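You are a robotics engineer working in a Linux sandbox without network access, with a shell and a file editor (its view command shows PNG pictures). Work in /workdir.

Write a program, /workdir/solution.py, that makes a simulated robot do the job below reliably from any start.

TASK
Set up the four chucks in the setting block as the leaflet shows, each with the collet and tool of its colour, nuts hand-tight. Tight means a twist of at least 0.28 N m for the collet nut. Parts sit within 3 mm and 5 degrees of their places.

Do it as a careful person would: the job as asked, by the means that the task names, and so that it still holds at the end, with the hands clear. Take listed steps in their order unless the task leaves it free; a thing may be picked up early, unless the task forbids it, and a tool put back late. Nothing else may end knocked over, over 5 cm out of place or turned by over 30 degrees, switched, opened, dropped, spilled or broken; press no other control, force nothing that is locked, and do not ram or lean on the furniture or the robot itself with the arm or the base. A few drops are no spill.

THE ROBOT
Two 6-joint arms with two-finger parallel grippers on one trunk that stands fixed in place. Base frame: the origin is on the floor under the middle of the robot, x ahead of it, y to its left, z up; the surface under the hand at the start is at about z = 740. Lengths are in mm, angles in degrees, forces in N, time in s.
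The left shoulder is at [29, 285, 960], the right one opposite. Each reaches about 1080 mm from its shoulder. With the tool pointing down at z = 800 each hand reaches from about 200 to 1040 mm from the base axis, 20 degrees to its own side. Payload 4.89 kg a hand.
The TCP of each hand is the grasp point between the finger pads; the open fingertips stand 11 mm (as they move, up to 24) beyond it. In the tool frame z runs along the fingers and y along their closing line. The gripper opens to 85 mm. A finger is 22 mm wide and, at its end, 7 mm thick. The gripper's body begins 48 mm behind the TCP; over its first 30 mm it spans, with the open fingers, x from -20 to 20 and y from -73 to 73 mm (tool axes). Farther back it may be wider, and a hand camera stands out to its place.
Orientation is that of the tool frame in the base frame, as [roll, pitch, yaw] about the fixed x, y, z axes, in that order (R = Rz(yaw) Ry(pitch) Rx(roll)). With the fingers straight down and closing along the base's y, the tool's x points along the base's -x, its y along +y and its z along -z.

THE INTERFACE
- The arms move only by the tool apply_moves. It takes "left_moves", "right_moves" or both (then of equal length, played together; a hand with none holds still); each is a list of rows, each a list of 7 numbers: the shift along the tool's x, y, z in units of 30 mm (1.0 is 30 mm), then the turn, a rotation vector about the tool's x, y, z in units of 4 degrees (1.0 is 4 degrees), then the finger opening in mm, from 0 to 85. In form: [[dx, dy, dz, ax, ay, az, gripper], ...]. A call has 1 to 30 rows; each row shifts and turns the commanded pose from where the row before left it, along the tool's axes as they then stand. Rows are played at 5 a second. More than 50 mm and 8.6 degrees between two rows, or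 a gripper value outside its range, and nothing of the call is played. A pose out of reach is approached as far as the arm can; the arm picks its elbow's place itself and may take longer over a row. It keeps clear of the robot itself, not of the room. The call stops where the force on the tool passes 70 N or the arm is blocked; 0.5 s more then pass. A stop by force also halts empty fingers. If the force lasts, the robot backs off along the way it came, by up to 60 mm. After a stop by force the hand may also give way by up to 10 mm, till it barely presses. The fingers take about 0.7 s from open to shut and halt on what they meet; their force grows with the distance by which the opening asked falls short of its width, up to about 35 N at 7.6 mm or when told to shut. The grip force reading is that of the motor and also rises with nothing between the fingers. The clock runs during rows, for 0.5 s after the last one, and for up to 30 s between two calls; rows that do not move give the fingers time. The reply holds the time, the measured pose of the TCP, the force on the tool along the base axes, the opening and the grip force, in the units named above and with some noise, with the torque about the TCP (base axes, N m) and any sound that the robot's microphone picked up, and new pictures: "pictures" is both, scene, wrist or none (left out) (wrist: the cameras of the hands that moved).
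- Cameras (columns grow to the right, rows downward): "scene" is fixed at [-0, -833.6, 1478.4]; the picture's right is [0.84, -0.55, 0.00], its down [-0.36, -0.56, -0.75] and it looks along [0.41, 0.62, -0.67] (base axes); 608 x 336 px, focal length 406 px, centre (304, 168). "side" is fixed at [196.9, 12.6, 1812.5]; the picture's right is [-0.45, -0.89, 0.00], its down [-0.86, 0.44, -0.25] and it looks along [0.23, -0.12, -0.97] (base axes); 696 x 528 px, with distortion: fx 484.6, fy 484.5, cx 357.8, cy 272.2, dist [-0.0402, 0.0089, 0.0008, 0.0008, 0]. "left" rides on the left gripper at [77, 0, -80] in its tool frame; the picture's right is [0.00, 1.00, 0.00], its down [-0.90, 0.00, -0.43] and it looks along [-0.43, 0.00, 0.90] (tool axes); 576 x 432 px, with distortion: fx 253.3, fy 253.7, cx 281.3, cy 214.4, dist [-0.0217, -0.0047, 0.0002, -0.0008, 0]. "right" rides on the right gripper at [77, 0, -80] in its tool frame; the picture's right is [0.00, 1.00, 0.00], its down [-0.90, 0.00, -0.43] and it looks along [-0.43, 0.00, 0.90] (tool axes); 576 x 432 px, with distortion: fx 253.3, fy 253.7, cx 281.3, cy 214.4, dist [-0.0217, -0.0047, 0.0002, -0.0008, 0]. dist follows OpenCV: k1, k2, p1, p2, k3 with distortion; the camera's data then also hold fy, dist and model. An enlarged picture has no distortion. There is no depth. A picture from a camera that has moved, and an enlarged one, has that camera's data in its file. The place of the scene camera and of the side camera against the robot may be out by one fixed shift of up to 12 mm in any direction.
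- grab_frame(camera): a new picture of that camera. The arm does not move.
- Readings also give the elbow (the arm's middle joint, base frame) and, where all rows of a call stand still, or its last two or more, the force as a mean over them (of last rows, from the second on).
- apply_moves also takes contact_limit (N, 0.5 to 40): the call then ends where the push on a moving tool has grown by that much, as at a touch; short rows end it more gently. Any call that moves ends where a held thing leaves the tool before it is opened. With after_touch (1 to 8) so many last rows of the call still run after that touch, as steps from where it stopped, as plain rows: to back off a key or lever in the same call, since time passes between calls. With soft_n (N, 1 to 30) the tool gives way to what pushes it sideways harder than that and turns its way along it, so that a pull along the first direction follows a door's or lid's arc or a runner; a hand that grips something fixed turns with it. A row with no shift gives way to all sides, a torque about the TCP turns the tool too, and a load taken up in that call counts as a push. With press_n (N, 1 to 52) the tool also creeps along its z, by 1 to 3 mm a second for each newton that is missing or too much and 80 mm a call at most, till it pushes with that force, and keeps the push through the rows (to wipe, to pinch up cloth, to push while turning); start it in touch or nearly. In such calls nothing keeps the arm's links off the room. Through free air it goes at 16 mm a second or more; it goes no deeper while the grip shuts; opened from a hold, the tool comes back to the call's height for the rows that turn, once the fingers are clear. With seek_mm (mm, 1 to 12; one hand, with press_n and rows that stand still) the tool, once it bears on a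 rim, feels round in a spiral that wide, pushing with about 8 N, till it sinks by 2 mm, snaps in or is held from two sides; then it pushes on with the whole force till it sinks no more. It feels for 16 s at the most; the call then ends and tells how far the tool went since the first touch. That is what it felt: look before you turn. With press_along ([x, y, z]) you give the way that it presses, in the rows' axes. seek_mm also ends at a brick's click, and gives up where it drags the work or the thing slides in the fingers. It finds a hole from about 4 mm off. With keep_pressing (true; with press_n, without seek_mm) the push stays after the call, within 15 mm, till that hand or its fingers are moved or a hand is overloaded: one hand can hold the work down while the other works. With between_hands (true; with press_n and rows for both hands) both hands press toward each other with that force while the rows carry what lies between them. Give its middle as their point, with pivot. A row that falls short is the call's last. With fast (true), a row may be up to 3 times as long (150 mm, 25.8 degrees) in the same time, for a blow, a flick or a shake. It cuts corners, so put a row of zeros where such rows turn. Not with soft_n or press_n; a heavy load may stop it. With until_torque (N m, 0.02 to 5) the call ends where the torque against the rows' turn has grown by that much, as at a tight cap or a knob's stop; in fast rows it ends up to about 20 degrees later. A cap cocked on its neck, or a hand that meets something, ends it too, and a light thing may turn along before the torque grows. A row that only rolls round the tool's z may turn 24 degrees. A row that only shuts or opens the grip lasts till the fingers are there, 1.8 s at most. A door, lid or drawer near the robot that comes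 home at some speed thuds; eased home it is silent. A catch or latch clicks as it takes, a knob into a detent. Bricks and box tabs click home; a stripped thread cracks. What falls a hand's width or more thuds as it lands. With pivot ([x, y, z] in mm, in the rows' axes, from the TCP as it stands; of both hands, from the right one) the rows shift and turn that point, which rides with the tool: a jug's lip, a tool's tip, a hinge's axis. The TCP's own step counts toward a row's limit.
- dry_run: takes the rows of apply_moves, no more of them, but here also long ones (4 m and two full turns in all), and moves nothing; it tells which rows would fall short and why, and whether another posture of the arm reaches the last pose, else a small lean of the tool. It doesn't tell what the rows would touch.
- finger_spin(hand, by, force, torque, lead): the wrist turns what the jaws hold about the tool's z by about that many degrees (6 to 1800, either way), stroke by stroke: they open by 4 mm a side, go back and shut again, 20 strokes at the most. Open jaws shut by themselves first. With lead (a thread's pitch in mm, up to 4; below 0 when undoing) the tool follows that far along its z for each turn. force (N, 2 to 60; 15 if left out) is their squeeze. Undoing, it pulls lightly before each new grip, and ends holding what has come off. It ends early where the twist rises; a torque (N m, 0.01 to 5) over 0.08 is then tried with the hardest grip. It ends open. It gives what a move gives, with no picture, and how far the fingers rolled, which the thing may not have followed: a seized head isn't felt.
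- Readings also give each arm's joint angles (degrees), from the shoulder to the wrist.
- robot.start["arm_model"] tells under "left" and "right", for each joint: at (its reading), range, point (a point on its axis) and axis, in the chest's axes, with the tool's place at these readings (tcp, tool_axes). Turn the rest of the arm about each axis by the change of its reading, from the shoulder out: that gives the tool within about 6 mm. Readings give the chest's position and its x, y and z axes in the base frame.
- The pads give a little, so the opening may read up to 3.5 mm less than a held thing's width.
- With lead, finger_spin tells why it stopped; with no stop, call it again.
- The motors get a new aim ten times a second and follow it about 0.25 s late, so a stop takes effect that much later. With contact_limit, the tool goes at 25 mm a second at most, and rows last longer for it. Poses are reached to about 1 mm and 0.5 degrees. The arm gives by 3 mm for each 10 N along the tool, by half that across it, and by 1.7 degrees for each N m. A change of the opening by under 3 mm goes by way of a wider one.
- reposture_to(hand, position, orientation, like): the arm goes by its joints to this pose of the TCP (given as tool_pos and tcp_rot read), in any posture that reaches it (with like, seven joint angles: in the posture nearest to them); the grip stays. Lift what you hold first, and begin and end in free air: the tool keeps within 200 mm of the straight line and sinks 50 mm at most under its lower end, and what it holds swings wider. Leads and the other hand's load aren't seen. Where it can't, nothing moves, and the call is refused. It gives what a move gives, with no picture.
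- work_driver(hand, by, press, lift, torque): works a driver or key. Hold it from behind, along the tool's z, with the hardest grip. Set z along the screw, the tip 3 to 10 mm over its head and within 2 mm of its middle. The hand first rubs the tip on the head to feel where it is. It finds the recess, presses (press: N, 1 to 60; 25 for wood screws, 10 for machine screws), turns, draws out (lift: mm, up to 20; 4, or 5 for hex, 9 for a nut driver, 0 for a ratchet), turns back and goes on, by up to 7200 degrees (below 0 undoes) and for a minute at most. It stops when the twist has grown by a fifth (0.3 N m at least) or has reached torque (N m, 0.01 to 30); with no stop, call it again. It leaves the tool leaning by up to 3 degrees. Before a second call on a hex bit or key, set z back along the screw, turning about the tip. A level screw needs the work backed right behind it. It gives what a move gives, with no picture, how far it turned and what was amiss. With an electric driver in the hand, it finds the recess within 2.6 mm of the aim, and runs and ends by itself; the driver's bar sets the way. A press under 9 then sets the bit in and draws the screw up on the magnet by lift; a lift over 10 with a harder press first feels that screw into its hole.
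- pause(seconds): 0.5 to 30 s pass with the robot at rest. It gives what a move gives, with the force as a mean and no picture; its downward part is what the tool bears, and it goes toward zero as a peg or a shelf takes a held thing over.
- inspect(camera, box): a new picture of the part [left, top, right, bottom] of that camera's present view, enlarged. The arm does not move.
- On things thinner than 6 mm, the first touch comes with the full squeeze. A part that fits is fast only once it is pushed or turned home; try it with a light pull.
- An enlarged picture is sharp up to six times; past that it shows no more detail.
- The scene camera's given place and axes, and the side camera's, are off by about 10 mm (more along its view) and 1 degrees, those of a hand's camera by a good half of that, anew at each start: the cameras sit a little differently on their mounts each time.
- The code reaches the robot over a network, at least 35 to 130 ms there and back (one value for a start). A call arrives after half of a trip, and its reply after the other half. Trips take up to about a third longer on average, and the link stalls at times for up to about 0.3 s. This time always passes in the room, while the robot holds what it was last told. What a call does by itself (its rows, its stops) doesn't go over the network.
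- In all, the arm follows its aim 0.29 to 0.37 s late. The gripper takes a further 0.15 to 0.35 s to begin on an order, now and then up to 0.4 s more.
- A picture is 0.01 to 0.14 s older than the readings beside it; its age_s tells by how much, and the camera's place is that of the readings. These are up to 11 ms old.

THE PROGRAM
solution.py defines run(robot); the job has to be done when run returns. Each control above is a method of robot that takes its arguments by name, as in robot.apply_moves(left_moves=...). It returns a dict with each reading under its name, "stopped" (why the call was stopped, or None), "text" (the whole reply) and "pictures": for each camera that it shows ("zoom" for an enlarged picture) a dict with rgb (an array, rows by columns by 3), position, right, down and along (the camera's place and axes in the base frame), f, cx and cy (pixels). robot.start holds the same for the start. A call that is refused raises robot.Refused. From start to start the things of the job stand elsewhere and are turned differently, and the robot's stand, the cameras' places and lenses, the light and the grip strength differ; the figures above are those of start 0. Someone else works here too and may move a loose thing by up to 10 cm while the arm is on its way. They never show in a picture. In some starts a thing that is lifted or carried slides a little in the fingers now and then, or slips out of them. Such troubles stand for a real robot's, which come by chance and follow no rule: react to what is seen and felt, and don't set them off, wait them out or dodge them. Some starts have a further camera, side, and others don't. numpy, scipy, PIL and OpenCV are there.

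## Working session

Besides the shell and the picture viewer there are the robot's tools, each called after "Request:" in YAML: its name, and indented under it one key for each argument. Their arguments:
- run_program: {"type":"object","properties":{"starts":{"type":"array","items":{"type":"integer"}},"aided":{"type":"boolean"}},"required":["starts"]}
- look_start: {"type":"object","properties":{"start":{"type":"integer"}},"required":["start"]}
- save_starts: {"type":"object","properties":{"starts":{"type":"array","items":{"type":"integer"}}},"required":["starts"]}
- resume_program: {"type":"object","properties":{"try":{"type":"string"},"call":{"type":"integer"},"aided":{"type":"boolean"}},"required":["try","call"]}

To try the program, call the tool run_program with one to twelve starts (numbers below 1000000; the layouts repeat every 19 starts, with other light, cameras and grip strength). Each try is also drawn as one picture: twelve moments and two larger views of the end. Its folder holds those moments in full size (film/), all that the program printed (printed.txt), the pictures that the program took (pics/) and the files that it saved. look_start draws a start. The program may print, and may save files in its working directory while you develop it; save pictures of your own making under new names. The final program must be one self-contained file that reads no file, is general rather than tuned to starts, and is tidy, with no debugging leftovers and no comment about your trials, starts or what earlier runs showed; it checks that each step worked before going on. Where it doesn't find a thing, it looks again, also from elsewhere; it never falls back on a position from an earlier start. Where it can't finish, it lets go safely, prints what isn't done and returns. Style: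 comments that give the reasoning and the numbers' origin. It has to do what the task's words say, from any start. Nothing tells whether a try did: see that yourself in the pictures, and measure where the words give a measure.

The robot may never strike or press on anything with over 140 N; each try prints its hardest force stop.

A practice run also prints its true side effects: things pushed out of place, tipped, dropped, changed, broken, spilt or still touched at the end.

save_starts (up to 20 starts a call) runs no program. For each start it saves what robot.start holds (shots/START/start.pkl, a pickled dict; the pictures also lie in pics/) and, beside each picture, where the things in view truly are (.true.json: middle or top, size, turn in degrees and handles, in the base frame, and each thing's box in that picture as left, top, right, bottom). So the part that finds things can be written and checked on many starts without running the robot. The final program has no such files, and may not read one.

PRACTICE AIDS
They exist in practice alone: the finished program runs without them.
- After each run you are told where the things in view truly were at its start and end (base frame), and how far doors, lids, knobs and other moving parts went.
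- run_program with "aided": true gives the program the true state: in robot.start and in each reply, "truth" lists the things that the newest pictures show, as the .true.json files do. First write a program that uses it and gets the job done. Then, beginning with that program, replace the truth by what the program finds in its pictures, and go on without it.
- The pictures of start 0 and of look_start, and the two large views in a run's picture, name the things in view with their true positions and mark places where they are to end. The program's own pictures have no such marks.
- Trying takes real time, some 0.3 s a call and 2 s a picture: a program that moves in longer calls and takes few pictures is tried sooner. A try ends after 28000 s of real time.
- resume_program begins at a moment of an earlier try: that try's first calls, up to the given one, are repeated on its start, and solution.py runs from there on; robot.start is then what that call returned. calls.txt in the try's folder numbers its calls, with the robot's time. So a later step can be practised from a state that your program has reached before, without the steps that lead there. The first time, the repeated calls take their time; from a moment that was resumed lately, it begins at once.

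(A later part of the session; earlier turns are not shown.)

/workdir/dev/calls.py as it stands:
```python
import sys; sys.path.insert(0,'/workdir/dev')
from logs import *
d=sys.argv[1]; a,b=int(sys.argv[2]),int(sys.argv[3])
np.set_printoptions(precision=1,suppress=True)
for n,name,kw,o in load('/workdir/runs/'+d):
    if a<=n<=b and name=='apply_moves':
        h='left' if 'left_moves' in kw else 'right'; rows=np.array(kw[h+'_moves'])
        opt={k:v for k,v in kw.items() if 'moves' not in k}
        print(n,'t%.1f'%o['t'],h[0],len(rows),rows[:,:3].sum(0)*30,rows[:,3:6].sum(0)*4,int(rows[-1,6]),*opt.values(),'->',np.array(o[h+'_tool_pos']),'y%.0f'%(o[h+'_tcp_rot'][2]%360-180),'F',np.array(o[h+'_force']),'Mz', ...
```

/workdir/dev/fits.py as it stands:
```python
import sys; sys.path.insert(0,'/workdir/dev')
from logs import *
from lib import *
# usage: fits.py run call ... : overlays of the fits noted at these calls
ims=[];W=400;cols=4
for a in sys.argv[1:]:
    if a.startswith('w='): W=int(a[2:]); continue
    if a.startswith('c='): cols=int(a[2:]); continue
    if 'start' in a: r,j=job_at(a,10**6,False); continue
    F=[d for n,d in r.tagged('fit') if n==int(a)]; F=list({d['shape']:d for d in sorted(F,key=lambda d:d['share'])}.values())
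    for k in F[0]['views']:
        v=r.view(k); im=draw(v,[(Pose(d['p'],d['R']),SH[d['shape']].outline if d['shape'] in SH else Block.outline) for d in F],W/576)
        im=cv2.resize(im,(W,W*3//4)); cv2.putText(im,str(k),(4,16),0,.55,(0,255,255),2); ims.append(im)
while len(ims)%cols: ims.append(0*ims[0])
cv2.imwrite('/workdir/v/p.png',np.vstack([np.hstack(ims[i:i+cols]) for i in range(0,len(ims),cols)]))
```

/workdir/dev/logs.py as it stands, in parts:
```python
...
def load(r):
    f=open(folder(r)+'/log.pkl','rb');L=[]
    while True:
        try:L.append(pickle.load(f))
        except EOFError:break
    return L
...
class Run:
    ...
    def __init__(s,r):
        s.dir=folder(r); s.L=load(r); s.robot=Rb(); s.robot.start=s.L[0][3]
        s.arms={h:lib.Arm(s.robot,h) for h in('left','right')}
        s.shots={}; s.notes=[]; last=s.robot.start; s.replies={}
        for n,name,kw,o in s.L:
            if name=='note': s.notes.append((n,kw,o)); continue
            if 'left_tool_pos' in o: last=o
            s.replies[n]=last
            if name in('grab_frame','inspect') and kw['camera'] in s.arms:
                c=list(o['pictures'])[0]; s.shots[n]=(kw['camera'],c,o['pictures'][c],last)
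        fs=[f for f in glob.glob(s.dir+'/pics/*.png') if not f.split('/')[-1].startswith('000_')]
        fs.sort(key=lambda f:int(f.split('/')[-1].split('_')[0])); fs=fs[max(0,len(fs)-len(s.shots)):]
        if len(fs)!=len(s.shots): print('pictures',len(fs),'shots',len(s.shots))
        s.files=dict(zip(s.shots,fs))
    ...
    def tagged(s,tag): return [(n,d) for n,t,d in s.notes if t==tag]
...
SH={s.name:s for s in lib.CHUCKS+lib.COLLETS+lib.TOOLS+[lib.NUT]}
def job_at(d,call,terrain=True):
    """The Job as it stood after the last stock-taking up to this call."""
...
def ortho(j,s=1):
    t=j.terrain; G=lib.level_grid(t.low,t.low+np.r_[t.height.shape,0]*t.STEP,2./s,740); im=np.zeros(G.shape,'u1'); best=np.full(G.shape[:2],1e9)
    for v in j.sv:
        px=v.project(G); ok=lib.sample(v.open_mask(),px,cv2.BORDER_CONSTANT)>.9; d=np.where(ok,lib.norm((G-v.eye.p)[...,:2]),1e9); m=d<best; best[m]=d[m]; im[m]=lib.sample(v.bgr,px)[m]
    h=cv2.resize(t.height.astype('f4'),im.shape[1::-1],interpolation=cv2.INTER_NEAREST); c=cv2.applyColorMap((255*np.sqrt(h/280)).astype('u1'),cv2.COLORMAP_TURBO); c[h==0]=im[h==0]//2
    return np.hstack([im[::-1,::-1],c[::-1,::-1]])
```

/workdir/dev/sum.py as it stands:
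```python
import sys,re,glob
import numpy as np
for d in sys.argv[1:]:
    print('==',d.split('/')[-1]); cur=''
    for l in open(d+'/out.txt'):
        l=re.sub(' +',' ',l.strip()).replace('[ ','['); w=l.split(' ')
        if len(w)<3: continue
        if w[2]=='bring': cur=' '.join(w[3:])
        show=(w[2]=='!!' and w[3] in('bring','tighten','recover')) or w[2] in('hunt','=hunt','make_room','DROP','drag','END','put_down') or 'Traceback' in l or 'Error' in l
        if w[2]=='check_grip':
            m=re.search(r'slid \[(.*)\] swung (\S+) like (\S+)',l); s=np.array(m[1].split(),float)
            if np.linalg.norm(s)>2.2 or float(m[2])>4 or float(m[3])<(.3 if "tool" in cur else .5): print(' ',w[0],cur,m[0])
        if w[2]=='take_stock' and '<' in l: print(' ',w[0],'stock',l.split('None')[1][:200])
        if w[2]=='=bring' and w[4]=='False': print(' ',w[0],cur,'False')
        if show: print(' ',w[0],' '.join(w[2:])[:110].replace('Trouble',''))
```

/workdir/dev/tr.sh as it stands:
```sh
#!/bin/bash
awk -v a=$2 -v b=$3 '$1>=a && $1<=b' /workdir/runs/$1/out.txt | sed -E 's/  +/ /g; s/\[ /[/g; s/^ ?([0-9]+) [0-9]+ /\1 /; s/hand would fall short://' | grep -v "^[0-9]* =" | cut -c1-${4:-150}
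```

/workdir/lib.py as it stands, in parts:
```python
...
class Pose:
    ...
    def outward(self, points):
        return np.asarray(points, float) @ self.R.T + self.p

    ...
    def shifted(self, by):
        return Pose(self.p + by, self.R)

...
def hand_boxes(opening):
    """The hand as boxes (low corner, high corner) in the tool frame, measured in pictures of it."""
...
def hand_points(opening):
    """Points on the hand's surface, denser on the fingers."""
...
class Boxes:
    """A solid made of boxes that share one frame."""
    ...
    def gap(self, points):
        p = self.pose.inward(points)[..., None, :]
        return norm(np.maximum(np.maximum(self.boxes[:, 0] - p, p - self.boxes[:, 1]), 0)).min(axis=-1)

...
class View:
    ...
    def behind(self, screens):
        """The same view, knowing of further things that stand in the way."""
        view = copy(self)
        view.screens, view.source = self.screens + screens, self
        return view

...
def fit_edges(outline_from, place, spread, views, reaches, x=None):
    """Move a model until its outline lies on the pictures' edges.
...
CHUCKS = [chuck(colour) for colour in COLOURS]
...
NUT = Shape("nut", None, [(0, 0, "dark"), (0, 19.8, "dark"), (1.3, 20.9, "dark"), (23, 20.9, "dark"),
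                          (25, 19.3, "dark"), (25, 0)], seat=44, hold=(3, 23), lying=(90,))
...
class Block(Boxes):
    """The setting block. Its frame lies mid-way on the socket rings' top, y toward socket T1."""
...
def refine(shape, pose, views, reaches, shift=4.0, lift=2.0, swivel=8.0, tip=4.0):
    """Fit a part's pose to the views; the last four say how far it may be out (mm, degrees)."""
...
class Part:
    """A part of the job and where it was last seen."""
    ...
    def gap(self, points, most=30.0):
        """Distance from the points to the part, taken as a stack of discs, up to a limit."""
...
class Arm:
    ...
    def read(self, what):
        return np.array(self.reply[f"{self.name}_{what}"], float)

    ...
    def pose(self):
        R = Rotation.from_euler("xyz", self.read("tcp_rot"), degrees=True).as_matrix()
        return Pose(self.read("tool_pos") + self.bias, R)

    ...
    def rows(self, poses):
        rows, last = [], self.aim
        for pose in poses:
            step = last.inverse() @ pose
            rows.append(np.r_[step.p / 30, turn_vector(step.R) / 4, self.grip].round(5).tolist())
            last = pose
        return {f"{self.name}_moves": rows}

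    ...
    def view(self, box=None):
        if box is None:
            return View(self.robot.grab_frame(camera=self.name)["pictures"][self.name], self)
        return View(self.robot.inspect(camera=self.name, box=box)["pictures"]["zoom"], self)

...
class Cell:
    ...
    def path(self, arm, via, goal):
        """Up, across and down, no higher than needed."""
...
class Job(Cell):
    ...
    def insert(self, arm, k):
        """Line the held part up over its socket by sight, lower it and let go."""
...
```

```bash
cd /workdir && python3 dev/calls.py 015_start246 703 712 | cut -c1-150; cat > /tmp/a.py <<'E'
import sys; sys.path.insert(0,'/workdir/dev')
from logs import *
from lib import *
ims=[]
for d,n in(('015_start234',586),('015_start232',2200),('015_start233',2080)):
    r,j=job_at(d,n); ims.append(ortho(j))
cv2.imwrite('/workdir/v/p.png',np.vstack(ims))
E
python3 /tmp/a.py
```

```text
705 t991.3 l 10 [ -95.6 -239.3   13.6] [  0. -25.   0.] 85 -> [ 696.7  140.5 1039.6] y0 F [-0.2  1.  -0.5] Mz -0.04 o 85.1 0.0  
709 t994.4 l 10 [ -1.7 217.1   2.8] [0.  0.  0.3] 85 -> [ 705.4  352.9 1031.8] y-0 F [-0.6  1.   0.4] Mz -0.01 o 85.1 0.1  
711 t998.7 l 10 [  21.2 -223.9  -75.9] [ 20.3 -13.7  51.4] 85 -> [ 560.6  166.1 1110.8] y-55 F [-0.1  0.1  0.3] Mz 0.0 o 85.1 0.0  
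```

View /workdir/v/p.png

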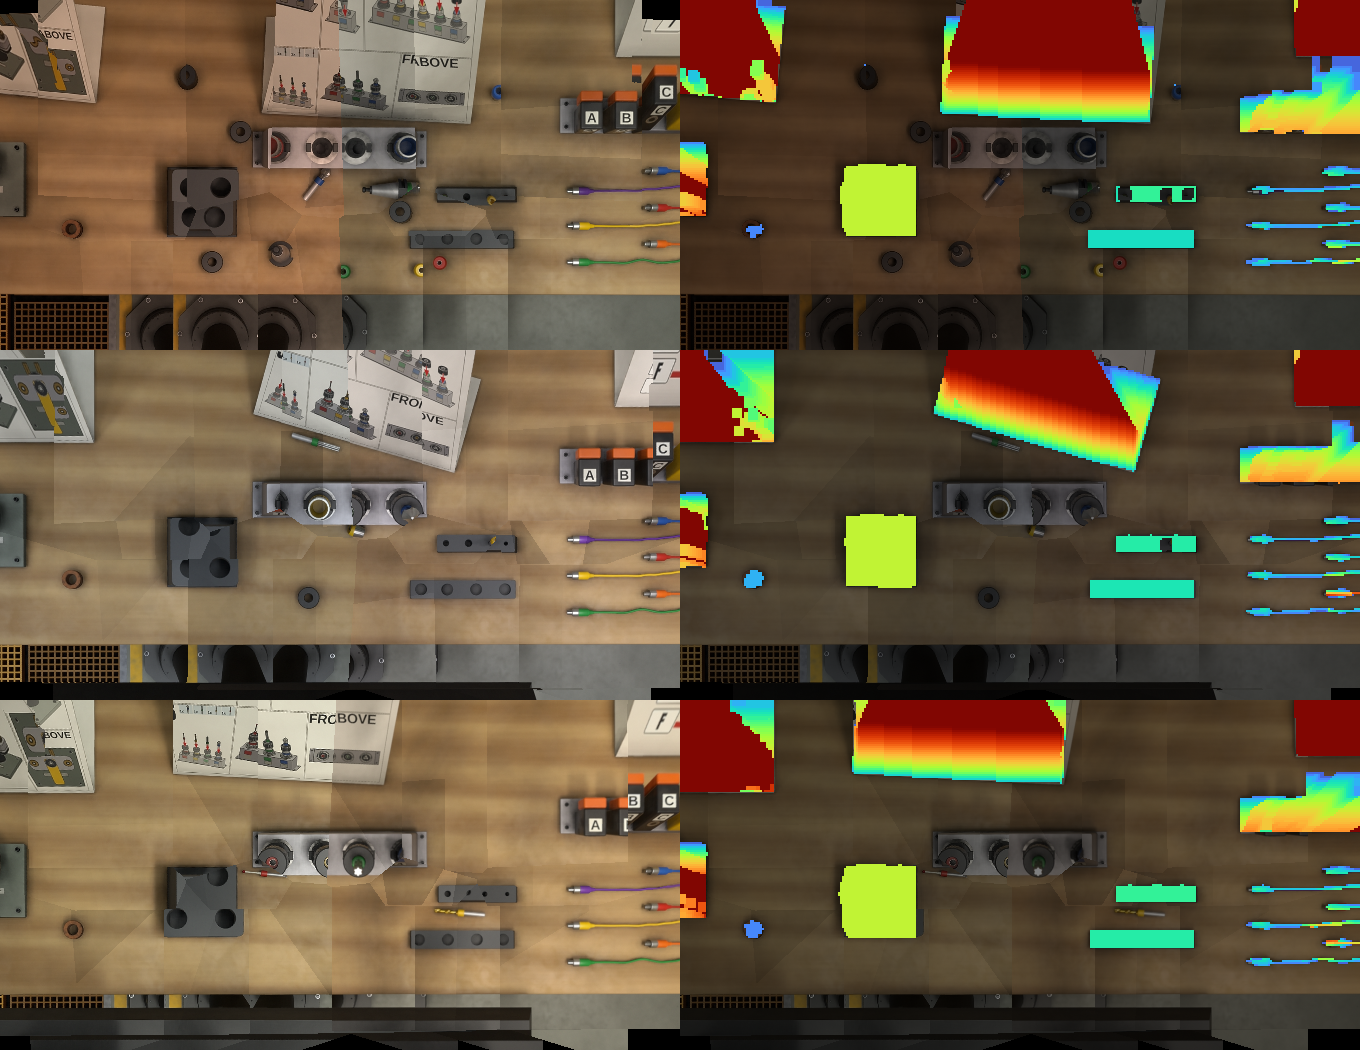

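```bash
cd /workdir && cat > dev/slips.py <<'E'
import sys; sys.path.insert(0,'/workdir/dev')
from logs import *
import glob
np.set_printoptions(precision=0,suppress=True)
tot=0
for d in sorted(glob.glob('/workdir/runs/'+sys.argv[1]+'_*')):
    try: L=load(d)
    except Exception as e: continue
    g={}; prev={'left':85,'right':85}
    for n,name,kw,o in L:
        if name!='apply_moves': continue
        h='left' if 'left_moves' in kw else 'right'; rows=np.array(kw[h+'_moves'])
        if rows[-1,6]==0 and prev[h]>0: g[h]=(o['t'],np.array(o[h+'_tool_pos']),o[h+'_opening'],n)
        if h in g and n==g[h][3]+1 and g[h][2]>5 and len(kw)==1 and abs(rows[:,:3]).sum()>.5: tot+=1
        prev[h]=rows[-1,6]
        if 'left the tool' in (o['stopped'] or ''):
            t,p,w,m=g[h]; q=np.array(o[h+'_tool_pos'])-p
            print(d.split('/')[-1],n,'w%.0f'%w,'dt %.1f'%(o['t']-t),'call+%d'%(n-m),o['stopped'][8:18],'of',len(rows),'way %.0f up %.0f'%(np.hypot(*q[:2]),q[2]))
print(tot,'lifts')
E
python3 dev/slips.py '01[0-5]'
```

```text
010_start77 60 w42 dt 3.0 call+1 in row 8 ( of 8 way 1 up 233
013_start194 153 w30 dt 5.1 call+3 in row 11  of 13 way 210 up 95
013_start195 142 w32 dt 4.8 call+3 in row 9 ( of 16 way 219 up 93
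013_start203 295 w24 dt 4.7 call+3 in row 10  of 10 way 105 up 137
014_start209 436 w41 dt 3.5 call+3 in row 8 ( of 13 way 85 up 126
014_start216 277 w25 dt 5.0 call+3 in row 15  of 17 way 187 up 132
014_start216 427 w42 dt 4.6 call+3 in row 12  of 14 way 172 up 143
014_start216 495 w42 dt 4.0 call+3 in row 9 ( of 9 way 101 up 149
015_start229 1530 w21 dt 4.0 call+3 in row 9 ( of 19 way 71 up 82
015_start232 462 w32 dt 3.3 call+1 in row 14  of 14 way 2 up 92
015_start234 1860 w41 dt 3.8 call+3 in row 9 ( of 15 way 128 up 105
015_start234 1950 w41 dt 4.0 call+3 in row 10  of 18 way 3 up 92
015_start236 805 w42 dt 3.6 call+3 in row 8 ( of 13 way 95 up 90
015_start240 588 w20 dt 1.8 call+1 in row 6 ( of 15 way 12 up 6
015_start240 687 w20 dt 2.1 call+1 in row 7 ( of 15 way 19 up 6
015_start242 818 w41 dt 2.2 call+1 in row 3 ( of 3 way 1 up 25
015_start242 1294 w21 dt 2.2 call+3 in row 2 ( of 7 way 7 up 38
498 lifts
```

```bash
cd /workdir && python3 - <<'E'
import sys; sys.path.insert(0,'/workdir/dev')
from logs import *
for d,ns in(('015_start246',(701,705,709)),('015_start234',(512,))):
  for n,name,kw,o in load('/workdir/runs/'+d):
    if n in ns and name=='apply_moves': print(n,o['left_tool_pos'],o['left_tcp_rot'],o['left_joint angles'],repr(o['text'][:160]))
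E
python3 dev/sum.py runs/015_start242 | cut -c1-170 | tail -22; python3 dev/sum.py runs/015_start243 | cut -c1-170 | tail -9;  python3 dev/sum.py runs/015_start232 | cut -c1-170 | head -20
```

```text
701 [602.0, 375.9, 1048.1] [180.0, -9.5, -179.8] [-8.9, 11.4, 0.0, 89.4, 91.5, 91.5, -8.6] 't: 988.2\nleft_tool_pos: [602.0, 375.9, 1048.1]\nleft_tcp_rot: [180.0, -9.5, -179.8]\nleft_force: [0.1, 1.0, -0.6]\nleft_mean force: [-0.09, 0.38, 0.01]\nleft_moment'
705 [696.7, 140.5, 1039.6] [-179.9, 15.6, -179.6] [13.9, 20.6, 0.0, 85.8, 121.6, 93.7, 13.8] 't: 991.3\nleft_tool_pos: [696.7, 140.5, 1039.6]\nleft_tcp_rot: [-179.9, 15.6, -179.6]\nleft_force: [-0.2, 1.0, -0.5]\nleft_mean force: [0.3, -0.45, 0.06]\nleft_momen'
709 [705.4, 352.9, 1031.8] [-179.8, 15.5, 179.9] [-6.8, 14.1, 0.0, 95.8, 125.4, 88.0, -6.6] 't: 994.4\nleft_tool_pos: [705.4, 352.9, 1031.8]\nleft_tcp_rot: [-179.8, 15.5, 179.9]\nleft_force: [-0.6, 1.0, 0.4]\nleft_mean force: [0.2, 0.47, -0.13]\nleft_moment:'
512 [414.8, 17.6, 1118.4] [-175.7, 30.7, 127.1] [26.0, -10.3, 0.0, 114.5, 130.3, 72.7, -24.0] 't: 644.3\nleft_tool_pos: [414.8, 17.6, 1118.4]\nleft_tcp_rot: [-175.7, 30.7, 127.1]\nleft_force: [-0.3, -0.4, 0.4]\nleft_mean force: [-0.63, -0.06, -0.01]\nleft_mome'
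  1549 DROP <green tool [621.6 -104.3 890.7] t6.0@-87> 19 25
  1551 !! bring ('dev drop of green tool')
  1625 hunt blue tool [32]
  1634 =hunt -> True cpu10
  1634 stock  2: <green tool [541. -70.5 744. ] t85.0@157> <blue tool [630.2 -187.7 840.5] t0.3@-65> cpu14
  1692 3 blue tool False
  1762 hunt blue tool [32]
  1771 =hunt -> True cpu8
  1771 stock  1: <blue tool [629.5 -187.9 840.6] t0.0@98> cpu11
  1794 3 blue tool False
  1864 hunt blue tool [32]
  1873 =hunt -> True cpu5
  1873 stock  1: <blue tool [629.9 -186.7 840.7] t0.1@-54> cpu9
  1898 3 blue tool False
  1968 hunt blue tool [32]
  1977 =hunt -> True cpu7
  1977 stock  1: <blue tool [630. -188. 840.2] t0.1@-4> cpu11
  2003 3 blue tool False
  2073 hunt blue tool [32]
  2082 =hunt -> True cpu8
  2082 stock  1: <blue tool [629.2 -187.2 840.3] t0.6@-18> cpu11
  2084 END cpu 287 wall 5310
  1228 !! bring ('something is in the way of the blue tool')
  1302 stock  1: <blue tool [413.3 -364.2 750.9] l87@8 y-172> cpu2
  1316 !! bring ('something is in the way of the blue tool')
  1389 stock  1: <blue tool [413.2 -364.4 750.8] l87@8 y-172>
  1403 !! bring ('something is in the way of the blue tool')
  1476 stock  1: <blue tool [320.6 -370.7 741.4] t82.5@1> cpu2
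  1490 !! bring ('something is in the way of the blue tool')
  1564 stock  1: <blue tool [412.7 -365.3 748.4] t89.6@-173> cpu2
  1564 END cpu 146 wall 4606
== 015_start232
  114 stock  16: <blue chuck [318.4 24.5 750. ] t78.6@-63> cpu28
  121 !! bring ('something is in the way of the red chuck')
  196 stock  16: <blue chuck [317.8 24.8 752.3] t80.7@-62> cpu22
  268 1 yellow chuck slid [0.2 -0. 6.3] swung 0.5 like 0.64
  305 DROP <green chuck [544. -5.3 872.3] t0.2@137> 3 19
  307 !! bring ('dev drop of green chuck')
  381 stock  14: <green chuck [587. 34.6 743.9] t74.7@77> <blue chuck [319.3 22.5 744.9] t74.6@-62> cpu19
  405 2 green chuck slid [0.6 -0.2 -0.5] swung 14.5 like 0.73
  462 !! bring ('the blue chuck slipped out of the fingers')
  538 stock  13: <blue chuck [325.6 1.8 760.1] t87.7@-59> cpu15
  557 3 blue chuck slid [3.8 0.1 -5.5] swung 3.4 like 0.71
  561 3 blue chuck slid [-5.1 -0.2 0.2] swung 11.3 like 0.56
  565 3 blue chuck slid [0.2 -0. -0.2] swung 0.2 like 0.49
  630 DROP <yellow collet [446.4 -163.7 857.6] t0.2@-60> 9 18
  632 !! bring ('dev drop of yellow collet')
  706 stock  11: <yellow collet [465.1 -219.8 750. ] t85.1@72> cpu11
  758 make_room <yellow collet [465.2 -219.4 749.1] t83.7@71> [24]
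  758 drag <yellow collet [465.2 -219.4 749.1] t83.7@71>
  764 !! bring ('something is in the way of the yellow collet')
```

```bash
cd /workdir && grep -n "3 nut\|start_nut  3\|DROP" runs/015_start242/out.txt | sed -E 's/  +/ /g' | cut -c1-120; dev/tr.sh 015_start243 1302 1316 170;  dev/tr.sh 015_start234 396 411 170; dev/tr.sh 015_start232 115 121 170; dev/tr.sh 015_start232 758 764 170; python3 dev/fits.py w=400 c=4 015_start243 1311 1314 015_start234 408 015_start232 117 761; 
```

```text
66: 241 304 DROP <green chuck [620.7 2.6 872. ] t0.5@-137> 5 17
187: 507 655 DROP <blue collet [ 568.5 -185.2 876.6] t0.2@76> 10 17
287: 907 1084 DROP <nut [631.6 43.7 887.7] t0.2@138> 7 9
364:1118 1370 bring 3 nut
389:1159 1419 height_over_seat left 3 nut -> -1.86 
415:1199 1481 DROP <yellow tool [633. -32.3 893.1] t0.3@122> 18 19
444:1294 1577 DROP <blue tool [ 531.4 -166.3 778.5] t0.2@114> 4 8
555:1549 1880 DROP <green tool [ 621.6 -104.3 890.7] t6.0@-87> 19 25
1302 take_stock [32] -> None 1: <blue tool [413.3 -364.2 750.9] l87@8 y-172> cpu2
1302 bring 3 blue tool
1302 examine <blue tool [413.3 -364.2 750.9] l87@8 y-172>
1311 fit blue tool ([414. -367.4 751.8] l87@4 y-175, 0.94)
1311 orient blue tool [367. -370.4 748.5] (, , ) -> (0.88, [320.8 -374.4 745.9] t85.8@4) 
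1311 fit blue tool ([320.8 -374.4 745.9] t85.8@4, 0.98)
1311 plans -> [6] 
1314 fit blue tool ([320.8 -374.8 745.8] t85.8@4, 1.00)
1314 take <blue tool [320.8 -374.8 745.8] t85.8@4> Plan(right [395.9 -369.1 767.2] l10@4 y4 o35)
1316 feel_to right 769.22 5 -> True [396. -368.3 790.5] l10@4 y4 
1316 !! take Trouble('something is in the way of the blue tool')
1316 !! bring Trouble('something is in the way of the blue tool')
396 take_stock [32] -> None 14: <blue tool [481.9 -152.6 741.2] t80.4@-35> <green chuck [503.5 -267.7 760.5] t89.6@-91> <yellow chuck [366.7 -106.9 854.7] l0@47 y0> cpu17
396 bring 2 green chuck
396 examine <green chuck [503.5 -267.7 760.5] t89.6@-91>
405 fit green chuck ([503.5 -267.7 760.8] t90.1@-91, 0.75)
405 orient green chuck [501.4 -354.2 761.1] (, , ) -> (0.77, [503.5 -267.7 760.8] t90.1@-91) cpu2
405 fit green chuck ([503.5 -267.7 760.8] t90.1@-91, 0.74)
405 plans -> (Plan(right [500.8 -385. 773.7] l30@-91 y-91 o46), Plan(right [500.8 -385. 773.7] l30@-91 y-91 o39), Plan(right [503.5 -385. 773.5] l32@-72 y-95 o46)) 
408 fit green chuck ([503.4 -267.4 760.7] t90.1@-91, 0.86)
408 take <green chuck [503.4 -267.4 760.7] t90.1@-91> Plan(right [500.6 -384.6 773.7] l30@-91 y-91 o46)
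410 feel_to right 811.01 5 -> False [500. -384.4 811.8] l30@-91 y-91 
411 feel_to right 775.71 5 -> True [500.4 -385. 786.9] l30@-92 y-91 
411 !! take Trouble('something is in the way of the green chuck')
411 !! bring Trouble('something is in the way of the green chuck')
119 fit red chuck ([561.4 214.5 740.1] t0.1@-141, 0.87)
119 take <red chuck [561.4 214.5 740.1] t0.1@-141> Plan(left [561.3 214.4 857.6] l0@-141 y-15 o46)
121 feel_to left 859.62 5 -> False [562.6 215.4 863.1] l0@-105 y-15 
121 !! take Trouble('something is in the way of the red chuck')
121 !! bring Trouble('something is in the way of the red chuck')
758 fit yellow collet ([465.2 -219.4 749.2] t83.8@71, 0.98)
758 orient yellow collet [473.6 -194.5 752.3] (, , ) -> (0.83, [465.1 -219.3 748.9] t83.0@71) 
758 fit yellow collet ([465.2 -219.4 749.1] t83.7@71, 0.98)
758 plans -> () 
758 make_room <yellow collet [465.2 -219.4 749.1] t83.7@71> [24]
758 plans -> () 
758 plans -> () 
758 plans -> () 
758 plans -> () 
758 drag <yellow collet [465.2 -219.4 749.1] t83.7@71>
761 fit yellow collet ([464.7 -219.4 749.1] t83.7@71, 1.00)
763 feel_to right 789.21 5 -> False [465. -201.5 788.2] l20@161 y-20 
764 feel_to right 770.86 5 -> True [464.3 -202.3 777.4] l20@161 y-20 
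764 !! drag Trouble('something is in the way of the yellow collet')
764 !! make_room Trouble('something is in the way of the yellow collet')
764 !! bring Trouble('something is in the way of the yellow collet')Traceback (most recent call last):
  File "/workdir/dev/fits.py", line 11, in <module>
    for k in F[0]['views']:
             ~^^^
IndexError: list index out of range
```

```bash
cd /workdir && dev/tr.sh 015_start242 1128 1160 170; python3 dev/calls.py 015_start242 1136 1156 | cut -c1-140; python3 dev/calls.py 015_start232 117 121 | cut -c1-150; python3 dev/fits.py w=400 c=4 015_start243 1311 1314 015_start234 408 015_start232 761 015_start242 1159; 
```

```text
1130 hover left 3 -> None [628.3 -184.8 912.9] l0@60 y-30 
1132 fit blue chuck ([630.2 -187.4 745.3] t0.0@0, 0.78)
1132 check_grip left (, ) -> None slid [0.4 0.3 -0.3] swung 1.0 like 0.85 
1132 fit blue chuck ([630.5 -186.2 744.6] t0.0@0, 0.65)
1132 sight left 3 -> [630.5 -186.2 854.6] <nut [628.3 -184.5 887.8] t1.1@-32> 
1134 feel_to left 887.25 4 -> False [630.7 -188. 862.9] t0.3@-67 
1136 feel_to left 880.75 4 2 -> True [630.9 -186.6 856.9] t0.1@-57 
1139 feel_to left 880.75 6 2 -> False [630.7 -185.7 856.7] t0.2@-86 
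1140 feel_to left 877.75 6 3 -> True [630.6 -185.7 856.7] t0.2@-86 
1144 feel_to left 880.75 8 2 -> True [630.4 -186. 856.8] t0.1@-57 
1148 hover left 3 -> None [629.5 -186.9 913. ] l1@140 y-30 
1150 fit blue chuck ([630.5 -187.5 745.3] t0.0@0, 0.75)
1150 check_grip left (, ) -> None slid [0.2 0. -0.1] swung 0.9 like 0.83 
1150 fit blue chuck ([630.4 -186.3 744.8] t0.0@0, 0.63)
1150 sight left 3 -> [630.4 -186.3 854.8] <nut [629.6 -186.6 888. ] t0.9@-34> 
1152 feel_to left 887.24 4 -> False [631. -186.4 863.2] t0.4@31 
1153 feel_to left 880.74 4 2 -> True [630.5 -186.4 856.7] t0.2@-19 
1159 fit nut ([631.3 -187.4 854. ] t0.5@151, 0.79)
1159 fit nut ([631.3 -187.4 854.1] t0.5@145, 0.78)
1159 height_over_seat left 3 nut -> -1.86 
1159 bring 0 red tool
1159 plans -> [6] cpu3
1136 t1395.8 l 4 [0.1 0.  6.8] [0. 0. 0.] 0 4 -> [ 630.  -186.6  881.8] y-30 F [-1.2 -0.6 -1.1] Mz -0.03 o 41.2 35.3 stopped in row 4 (left 
1137 t1396.8 l 2 [-0.1 -0.  -3. ] [0. 0. 0.] 0 -> [ 630.1 -186.5  884.8] y-30 F [-0.4  0.4 -1.6] Mz 0.04 o 41.2 35.5  
1138 t1397.9 l 2 [ 0.6  0.1 -1.8] [0. 0. 0.] 0 -> [ 629.  -186.1  886.4] y-30 F [-0.3 -0.2 -1.6] Mz -0.02 o 41.2 35.0  
1139 t1399.1 l 3 [0.1 0.  5.9] [0. 0. 0.] 0 6 -> [ 629.8 -185.7  881.6] y-30 F [ 0.3 -0.1  1.5] Mz 0.03 o 41.2 35.3  
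1140 t1400.4 l 2 [0.1 0.  4.1] [0. 0. 0.] 0 6 -> [ 629.7 -185.7  881.6] y-30 F [0.3 0.7 0.9] Mz 0.01 o 41.2 34.8 stopped in row 2 (left hand
1141 t1401.5 l 2 [-0.1 -0.  -3. ] [0. 0. 0.] 0 -> [ 629.5 -185.9  883.7] y-30 F [ 0.2 -0.4 -2. ] Mz -0.02 o 41.2 35.0  
1142 t1402.5 l 2 [-0.2 -0.2 -2.8] [0. 0. 0.] 0 -> [ 629.  -186.8  886.5] y-30 F [-1.7 -0.9 -0.8] Mz 0.0 o 41.2 35.2  
1143 t1403.5 l 2 [-0.2  0.9 -0. ] [0. 0. 0.] 0 -> [ 629.6 -185.6  887.1] y-30 F [-0.3 -0.7 -1.3] Mz 0.01 o 41.2 35.2  
1144 t1405.2 l 4 [0.1 0.  6.6] [0. 0. 0.] 0 8 -> [ 629.5 -186.   881.7] y-30 F [-0.1 -0.8  0.6] Mz -0.01 o 41.2 34.7 stopped in row 4 (left 
1145 t1406.2 l 2 [-0.1 -0.  -3. ] [0. 0. 0.] 0 -> [ 630.3 -186.   885. ] y-30 F [-0.8 -0.1 -0.9] Mz 0.02 o 41.2 34.8  
1146 t1407.4 l 3 [  0.4  -2.  -29.2] [-0.1  1.   0.2] 0 -> [ 629.5 -185.9  913.4] y-30 F [-0.1 -0.4 -1.3] Mz 0.0 o 41.2 34.9  
1148 t1409.0 l 4 [-0.4 -0.4  0.1] [ 0.1 -1.   0. ] 0 -> [ 629.  -186.8  912.8] y-30 F [ 0.5  1.  -1.3] Mz 0.0 o 41.2 34.5  
1151 t1410.4 l 2 [-0.2  0.8  0. ] [ 0.1 -0.9 -0.2] 0 -> [ 630.1 -186.2  912.6] y-30 F [-0.2 -0.2 -1.2] Mz 0.0 o 41.2 34.7  
1152 t1412.2 l 6 [ 0.9  0.1 25.5] [0. 0. 0.] 0 4 -> [ 630.2 -186.3  888. ] y-30 F [-0.4  0.9 -1.8] Mz -0.01 o 41.2 34.9  
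1153 t1413.9 l 4 [0.3 0.  7.5] [0. 0. 0.] 0 4 -> [ 629.6 -186.4  881.5] y-30 F [0.1 0.5 1.4] Mz 0.0 o 41.2 34.2 stopped in row 4 (left hand)
1154 t1415.3 l 2 [0. 0. 0.] [0. 0. 0.] 50 -> [ 629.6 -186.4  881.6] y-30 F [-0.7  0.4  0.4] Mz 0.0 o 50.4 0.1  
1155 t1417.0 l 5 [ -2.4  -0.3 -70. ] [0. 0. 0.] 50 -> [ 627.  -186.6  952. ] y-30 F [-1.2  0.4 -0.1] Mz -0.03 o 50.4 0.1  
118 t125.2 l 10 [  3.6 249.  195.1] [-10.7  29.1 -40. ] 85 -> [560.9 214.5 894.4] y-15 F [-0.3  0.6 -0.4] Mz 0.0 o 85.4 0.0  
120 t126.8 l 4 [-0.6 -0.   0. ] [0. 0. 0.] 46 -> [562.1 214.4 894.7] y-15 F [0.1 0.1 0.2] Mz 0.01 o 46.4 0.0  
121 t129.1 l 8 [ 0.  -0.  35.1] [0. 0. 0.] 46 5 -> [562.8 215.3 863.1] y-15 F [0.  0.1 0.9] Mz 0.0 o 46.4 0.1  
```

View /workdir/v/p.png

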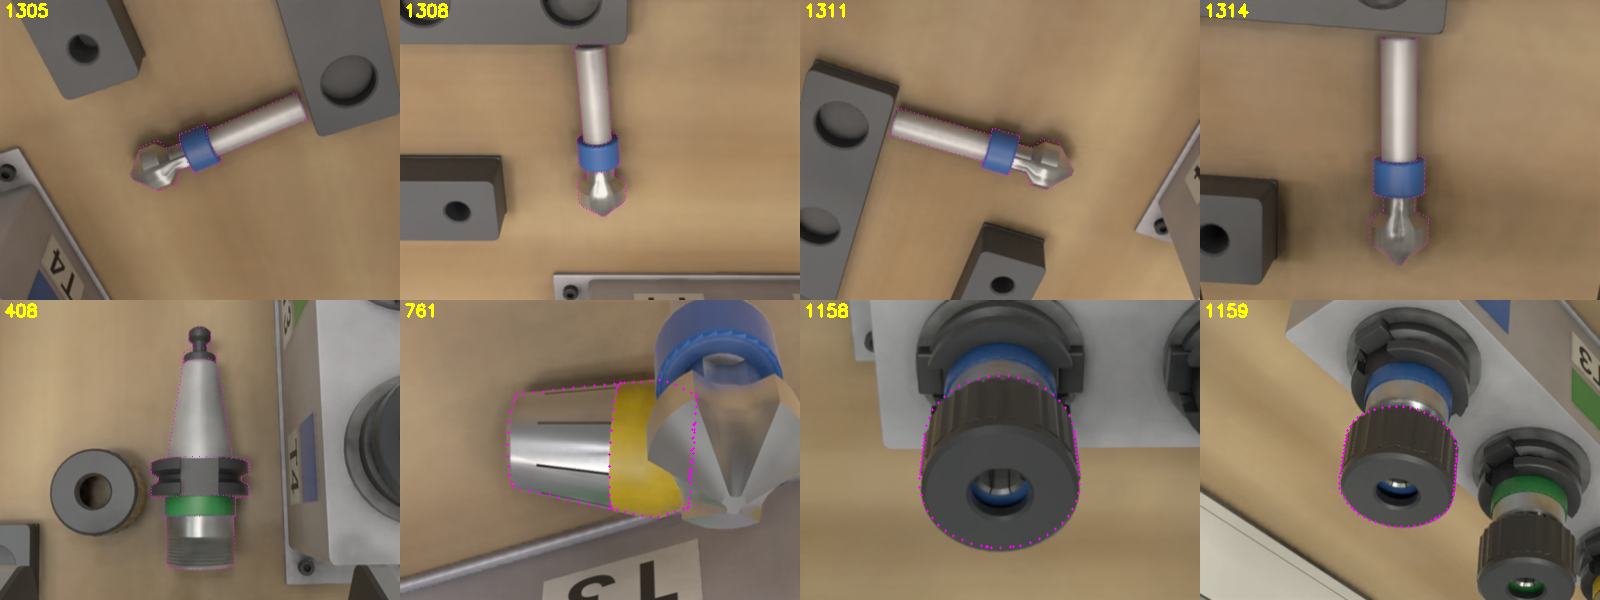

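```bash
cd /workdir && cat > /tmp/a.py <<'E'
import sys; sys.path.insert(0,'/workdir/dev')
from logs import *
from lib import *
np.set_printoptions(linewidth=250)
for d,n,c in(('015_start243',1302,(390,-400)),('015_start234',396,(490,-400))):
    r,j=job_at(d,n); t=j.terrain; i,k=((np.array(c)-t.low[:2])/4).astype(int)
    print(t.height[i-6:i+7,k-14:k+8].astype(int))
E
python3 /tmp/a.py; cat > dev/t_height.py <<'E'
import sys; sys.path.insert(0,'/workdir/dev')
from logs import *
from lib import *
import glob,os,re
res={}
for d in sorted(glob.glob('/workdir/runs/015_*')):
    r,j=job_at(os.path.basename(d),130,False); fits=r.tagged('fit')
    for l in open(d+'/out.txt'):
        m=re.match(r'\s*(\d+)\s+\d+\s+height_over_seat\s+(\w+) (\d) (.*) -> (\S+)',l)
        if not m or m[5]=='inf' or not('nut' in m[4] or 'chuck' in m[4]): continue
        n,k,sh=int(m[1]),int(m[3]),SH[m[4]]
        views=[r.view(v) for v in [f for a,f in fits if a==n][0]['views']]
        if len(views)>1: views[1]=views[1].behind([Boxes(views[0].hand,hand_boxes(85))])
        seat=j.seat(k,sh); me=Part(sh,seat.shifted(Z*float(m[5])))
        others=[Part(CHUCKS[i],j.seat(i,CHUCKS[i])) for i in range(4) if i!=k]
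        base,ol,scr=(j.seat(k,CHUCKS[k]),CHUCKS[k].outline,[j.block]) if sh is NUT else (j.block.pose,Block.outline,[])
        for v in views:
            p,s=fit_edges(ol,base.shifted,[1.2]*3,[v.behind(scr+others+[me])],(3.4,2,1.5,1))
            if s>.35: v.reading=v.reading.shifted(base.p-p.p)
        vs=[v.behind([j.block]+others) for v in views]
        p,s=max((refine(sh,seat.shifted(Z*z),vs,(4,3,2,1,1),shift=.8,lift=4,tip=1.5) for z in((-4,1) if sh is NUT else (0,6))),key=lambda x:x[1])
        res.setdefault(sh.kind,[]).append((float(m[5]),p.p[2]-seat.p[2]))
np.set_printoptions(precision=1,linewidth=200)
for k,v in res.items(): v=np.array(v); print(k,'\n',np.sort(v[:,0]),'\n',np.sort(v[:,1]))
E
python3 dev/t_height.py
```

```text
[[ 0  0  0  0  0  0  0  0  0  0  0  0  0  0  0  0  0  0  0  0  0  0]
 [ 0  0  0  0  0  0  0  0  0  0  0  0  0  0  0  0  0  0  0  0  0  0]
 [ 0  0  0  0  0  0  0  0  0  0  0  0  0  0  0  0  0  0  0  0  0  0]
 [36 36 36 36 36 36 36 36 36 36 36 36  0  0  0  0  0  0  0  0  0  0]
 [36 36 36 36 36 36 36 36 36 36 36 36  0  0  0  0  0  0  0  0  0  0]
 [36 36 36 36 36 36 36 36 36 36 36 36  0  0  0  0  0  0  0  0  0  0]
 [36 36 36 36 36 36 36 36 36 36 36 36  0  0  0  0  0  0  0  0  0  0]
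 [36 36 36 36 36 36 36 36 36 36 36 36  0  0  0  0  0  0  0  0  0  0]
 [36 36 36 36 36 36 36 36 36 36 36 36  0  0  0  0  0  0  0  0  0  0]
 [36 36 36 36 36 36 36 36 36 36 36 36  0  0  0  0  0  0  0  0  0  0]
 [36 36 36 36 36 36 36 36 36 36 36 36  0  0  0  0  0  0  0  0  0  0]
 [ 0  0  0  0  0  0  0  0  0  0  0  0  0  0  0  0  0  0  0  0  0  0]
 [ 0  0  0  0  0  0  0  0  0  0  0  0  0  0  0  0  0  0  0  0  0  0]]
[[ 0  0  0  0  0  0  0  0  0  0  0  0  0  0  0  0  0  0  0  0  0  0]
 [ 0  0  0  0  0  0  0  0  0  0  0  0  0  0  0  0  0  0  0  0  0  0]
 [ 0  0  0  0  0  0  0  0  0  0  0  0  0  0  0  0  0  0  0  0  0  0]
 [32 32 32 32  0  0  0  0  0 32 32  0  0  0  0  0  0  0  0  0  0  0]
 [32 32 32  0  0  0  0  0  0  0 32  0  0  0  0  0  0  0  0  0  0  0]
 [32 32 32  0  0  0  0  0  0  0 32  0  0  0  0  0  0  0  0  0  0  0]
 [32 32 32  0  0  0  0  0  0  0 32  0  0  0  0  0  0  0  0  0  0  0]
 [32 32 32  0  0  0  0  0  0  0 32  0  0  0  0  0  0  0  0  0  0  0]
 [32 32 32  0  0  0  0  0  0  0 32  0  0  0  0  0  0  0  0  0  0  0]
 [32 32 32  0  0  0  0  0  0  0 32  0  0  0  0  0  0  0  0  0  0  0]
 [32 32 32 32  0  0  0  0  0 32 32  0  0  0  0  0  0  0  0  0  0  0]
 [ 0 32 32 32 32 32 32  0  0  0  0  0  0  0  0  0  0  0  0  0  0  0]
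 [ 0  0  0  0  0  0  0  0  0  0  0  0  0  0  0  0  0  0  0  0  0  0]]
chuck 
 [-1.4 -1.  -0.8 -0.7 -0.4 -0.3 -0.3 -0.3 -0.1 -0.1  0.   0.   0.1  0.1  0.1  0.1  0.2  0.3  0.3  0.3  0.3  0.4  0.4  0.4  0.5  0.5  0.5  0.6  0.6  0.6  0.6  0.7  0.7  0.7  0.8  0.8  0.8  0.9  4.7
  4.8  5.   5.   5.3  5.5  5.6  5.7  5.7  5.8  5.8  5.8  5.9  6.   6.   6.   6.1  6.2  6.2  6.2  6.2  6.2  6.2  6.3  6.3  6.3  6.3  6.3  6.3  6.3  6.4  6.4  6.5  6.5  6.5  6.6  6.6  6.7  6.7  6.8] 
 [0.4 0.6 0.6 0.8 0.9 1.  2.9 3.  3.  3.1 3.1 3.2 3.2 3.2 3.3 3.3 3.3 3.3 3.4 3.4 3.4 3.4 3.4 3.4 3.4 3.5 3.5 3.5 3.5 3.5 3.7 3.7 3.7 3.8 3.9 3.9 4.  4.1 5.5 6.  6.3 6.3 6.3 6.4 6.4 6.4 6.4 6.5 6.5
 6.6 6.6 6.6 6.6 6.7 7.1 8.2 8.7 8.8 8.9 8.9 8.9 9.  9.  9.  9.  9.  9.1 9.1 9.1 9.1 9.1 9.2 9.2 9.2 9.3 9.3 9.3 9.4]
nut 
 [-4.  -3.7 -3.6 -3.5 -3.5 -3.5 -3.5 -3.5 -3.5 -3.4 -3.4 -3.4 -3.4 -3.4 -3.4 -3.4 -3.3 -3.3 -3.3 -3.2 -3.1 -3.1 -3.1 -3.1 -3.1 -3.1 -3.  -2.9 -2.9 -2.8 -2.8 -2.8 -2.8 -2.6 -2.4 -1.9 -0.7 -0.7 -0.6
 -0.6 -0.5 -0.5 -0.5 -0.5 -0.4 -0.4 -0.4 -0.4 -0.4 -0.4 -0.3 -0.3 -0.3 -0.2 -0.2 -0.2 -0.2 -0.2 -0.2 -0.2 -0.2 -0.1 -0.1  0.   0.   0.1  0.1  0.1  0.1  0.2  0.3] 
 [-3.7 -3.6 -3.6 -3.6 -3.6 -3.6 -3.6 -3.5 -3.5 -3.5 -3.5 -3.5 -3.5 -3.5 -3.5 -3.5 -3.5 -3.5 -3.5 -3.5 -3.5 -3.5 -3.5 -3.5 -3.5 -3.5 -3.5 -3.5 -3.4 -3.4 -3.4 -3.4 -3.4 -3.4 -3.4 -0.8 -0.6 -0.6 -0.6
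 -0.6 -0.6 -0.6 -0.6 -0.6 -0.6 -0.5 -0.5 -0.5 -0.5 -0.5 -0.5 -0.5 -0.5 -0.5 -0.5 -0.5 -0.5 -0.5 -0.5 -0.5 -0.5 -0.5 -0.5 -0.5 -0.5 -0.4 -0.4 -0.4 -0.4 -0.4 -0.3]
```

```bash
cd /workdir && cat > /tmp/a.py <<'E'
import sys; sys.path.insert(0,'/workdir/dev')
from logs import *
from lib import *
import re
for d in('015_start243','015_start234','015_start232'):
  ns=[int(l.split()[0]) for l in open('/workdir/runs/'+d+'/out.txt') if '!! bring' in l and 'in the way' in l]
  for n in ns[:7]:
    r,j=job_at(d,n); o=r.replies[n]; kw=[x[2] for x in r.L if x[0]==n and x[1]=='apply_moves'][0]; a=r.arms['left' if 'left_moves' in kw else 'right']; a.reply=o
    P=hand_points(round(a.opening)); W=a.pose.outward(P)
    g=sorted([(t.gap(W).min().round(1),getattr(getattr(t,'shape',0),'name','terrain'),P[t.gap(W).argmin()].round().tolist()) for t in [j.terrain]+j.loose+j.fitted])[:2]
    print(d[-3:],n,a.pose.p,a.read('force'),a.read('moment'),[(float(x[0]),)+x[1:] for x in g],re.sub(r'\(.*?\)','',o['stopped'] or '')[16:90])
E
python3 /tmp/a.py
```

```text
243 1141 [ 395.48 -368.79  783.14] [-0.3 -0.1  0.8] [ 0.03 -0.03  0.01] [(10.3, 'nut', [-42.0, 32.0, -93.0]), (11.9, 'blue tool', [-11.0, 18.0, 23.0])] 3 : the force on the tool changed by as much as was asked; the commanded p
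243 1228 [ 395.88 -369.99  777.74] [-0.8 -0.7 -0.1] [ 0.03  0.   -0.03] [(7.9, 'nut', [-42.0, 32.0, -108.0]), (8.5, 'blue tool', [-11.0, 18.0, 23.0])] 4 : the force on the tool changed by as much as was asked; the commanded p
243 1316 [ 395.98 -368.29  790.54] [-0.5 -0.1  0.2] [0.   0.   0.02] [(9.2, 'nut', [-42.0, 32.0, -93.0]), (14.7, 'terrain', [9.0, -32.0, 18.0])] 2 : the force on the tool changed by as much as was asked; the commanded p
243 1403 [ 396.88 -368.79  797.24] [-0.2 -0.3  0. ] [-0.04  0.01  0.02] [(10.1, 'nut', [-42.0, 32.0, -93.0]), (14.3, 'terrain', [3.0, -33.0, 18.0])] 1 : the force on the tool changed by as much as was asked; the commanded p
243 1490 [ 395.48 -368.59  781.14] [-1.3  0.2 -0.4] [ 0.   -0.11  0.  ] [(8.4, 'blue tool', [4.0, -18.0, 23.0]), (9.5, 'nut', [-42.0, 32.0, -108.0])] 4 : the force on the tool changed by as much as was asked; the commanded p
234 321 [ 368.52 -107.03  806.02] [0.1 0.1 1.6] [ 0.03  0.06 -0.01] [(4.9, 'yellow chuck', [4.0, -28.0, 20.0]), (30.0, 'blue chuck', [-11.0, 28.0, -18.0])] 7 : the force on the tool changed by as much as was asked; the commanded p
234 411 [ 500.42 -385.03  786.92] [-0.6  0.  -0.3] [ 0.05 -0.03  0.02] [(1.8, 'green tool', [-20.0, -8.0, -55.0]), (6.9, 'terrain', [9.0, 38.0, 17.0])]  : the force on the tool changed by as much as was asked; the commanded po
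234 609 [ 367.32 -106.83  806.02] [-0.2  0.   0.4] [ 0.01 -0.01 -0.01] [(4.7, 'yellow chuck', [4.0, -28.0, 20.0]), (30.0, 'blue chuck', [-11.0, 28.0, -18.0])] 7 : the force on the tool changed by as much as was asked; the commanded p
234 792 [ 493.22 -380.43  808.02] [0.1 0.  0. ] [ 0.   -0.02  0.  ] [(2.0, 'green tool', [-20.0, 8.0, -55.0]), (7.0, 'green chuck', [-11.0, -20.0, 23.0])]  : the force on the tool changed by as much as was asked; the commanded po
234 881 [ 499.02 -385.03  782.82] [-2.1  1.1  0.7] [-0.07 -0.05 -0.05] [(0.9, 'green tool', [-20.0, -8.0, -70.0]), (5.7, 'green chuck', [-4.0, 23.0, 22.0])]  : the force on the tool changed by as much as was asked; the commanded po
234 1078 [ 367.52 -107.03  805.92] [-0.9  0.4  0. ] [-0.01 -0.02  0.03] [(5.0, 'yellow chuck', [4.0, -28.0, 20.0]), (30.0, 'blue chuck', [-11.0, 28.0, -18.0])] 8 : the force on the tool changed by as much as was asked; the commanded p
234 1169 [ 501.42 -385.93  787.22] [-1.3 -0.1  0.5] [ 0.04 -0.09 -0.05] [(1.4, 'green tool', [-14.0, -16.0, -62.0]), (5.8, 'terrain', [9.0, 38.0, 17.0])]  : the force on the tool changed by as much as was asked; the commanded po
232 121 [562.63 215.4  863.13] [0.  0.1 0.9] [0.04 0.   0.  ] [(6.1, 'red chuck', [4.0, -23.0, 15.0]), (30.0, 'blue chuck', [-11.0, 23.0, -16.0])] 
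232 764 [ 464.27 -202.3   777.39] [ 0.4 -0.8  1.4] [ 0.05  0.01 -0.01] [(0.0, 'blue collet', [4.0, -38.0, 19.0]), (2.8, 'blue tool', [20.0, 30.0, -34.0])]  : the force on the tool changed by as much as was asked; the commanded po
232 853 [ 463.37 -198.9   778.59] [ 0.1 -0.7  1.7] [ 0.03  0.01 -0.01] [(4.1, 'terrain', [-11.0, 38.0, 19.0]), (5.8, 'blue tool', [20.0, 30.0, -34.0])]  : the force on the tool changed by as much as was asked; the commanded po
232 942 [ 464.47 -201.3   777.99] [-0.6 -0.2  1.9] [0.03 0.05 0.  ] [(3.1, 'terrain', [-11.0, 38.0, 19.0]), (3.5, 'blue tool', [20.0, 30.0, -34.0])]  : the force on the tool changed by as much as was asked; the commanded po
232 1032 [ 464.37 -201.1   778.19] [-0.8  0.6  1. ] [0.04 0.01 0.03] [(3.2, 'terrain', [-11.0, 38.0, 19.0]), (4.0, 'blue tool', [20.0, 31.0, -34.0])]  : the force on the tool changed by as much as was asked; the commanded po
232 1121 [ 465.07 -201.6   777.89] [0.8 0.3 1.3] [0.05 0.04 0.  ] [(2.7, 'terrain', [-11.0, 38.0, 19.0]), (3.6, 'blue tool', [20.0, 30.0, -34.0])]  : the force on the tool changed by as much as was asked; the commanded po
```

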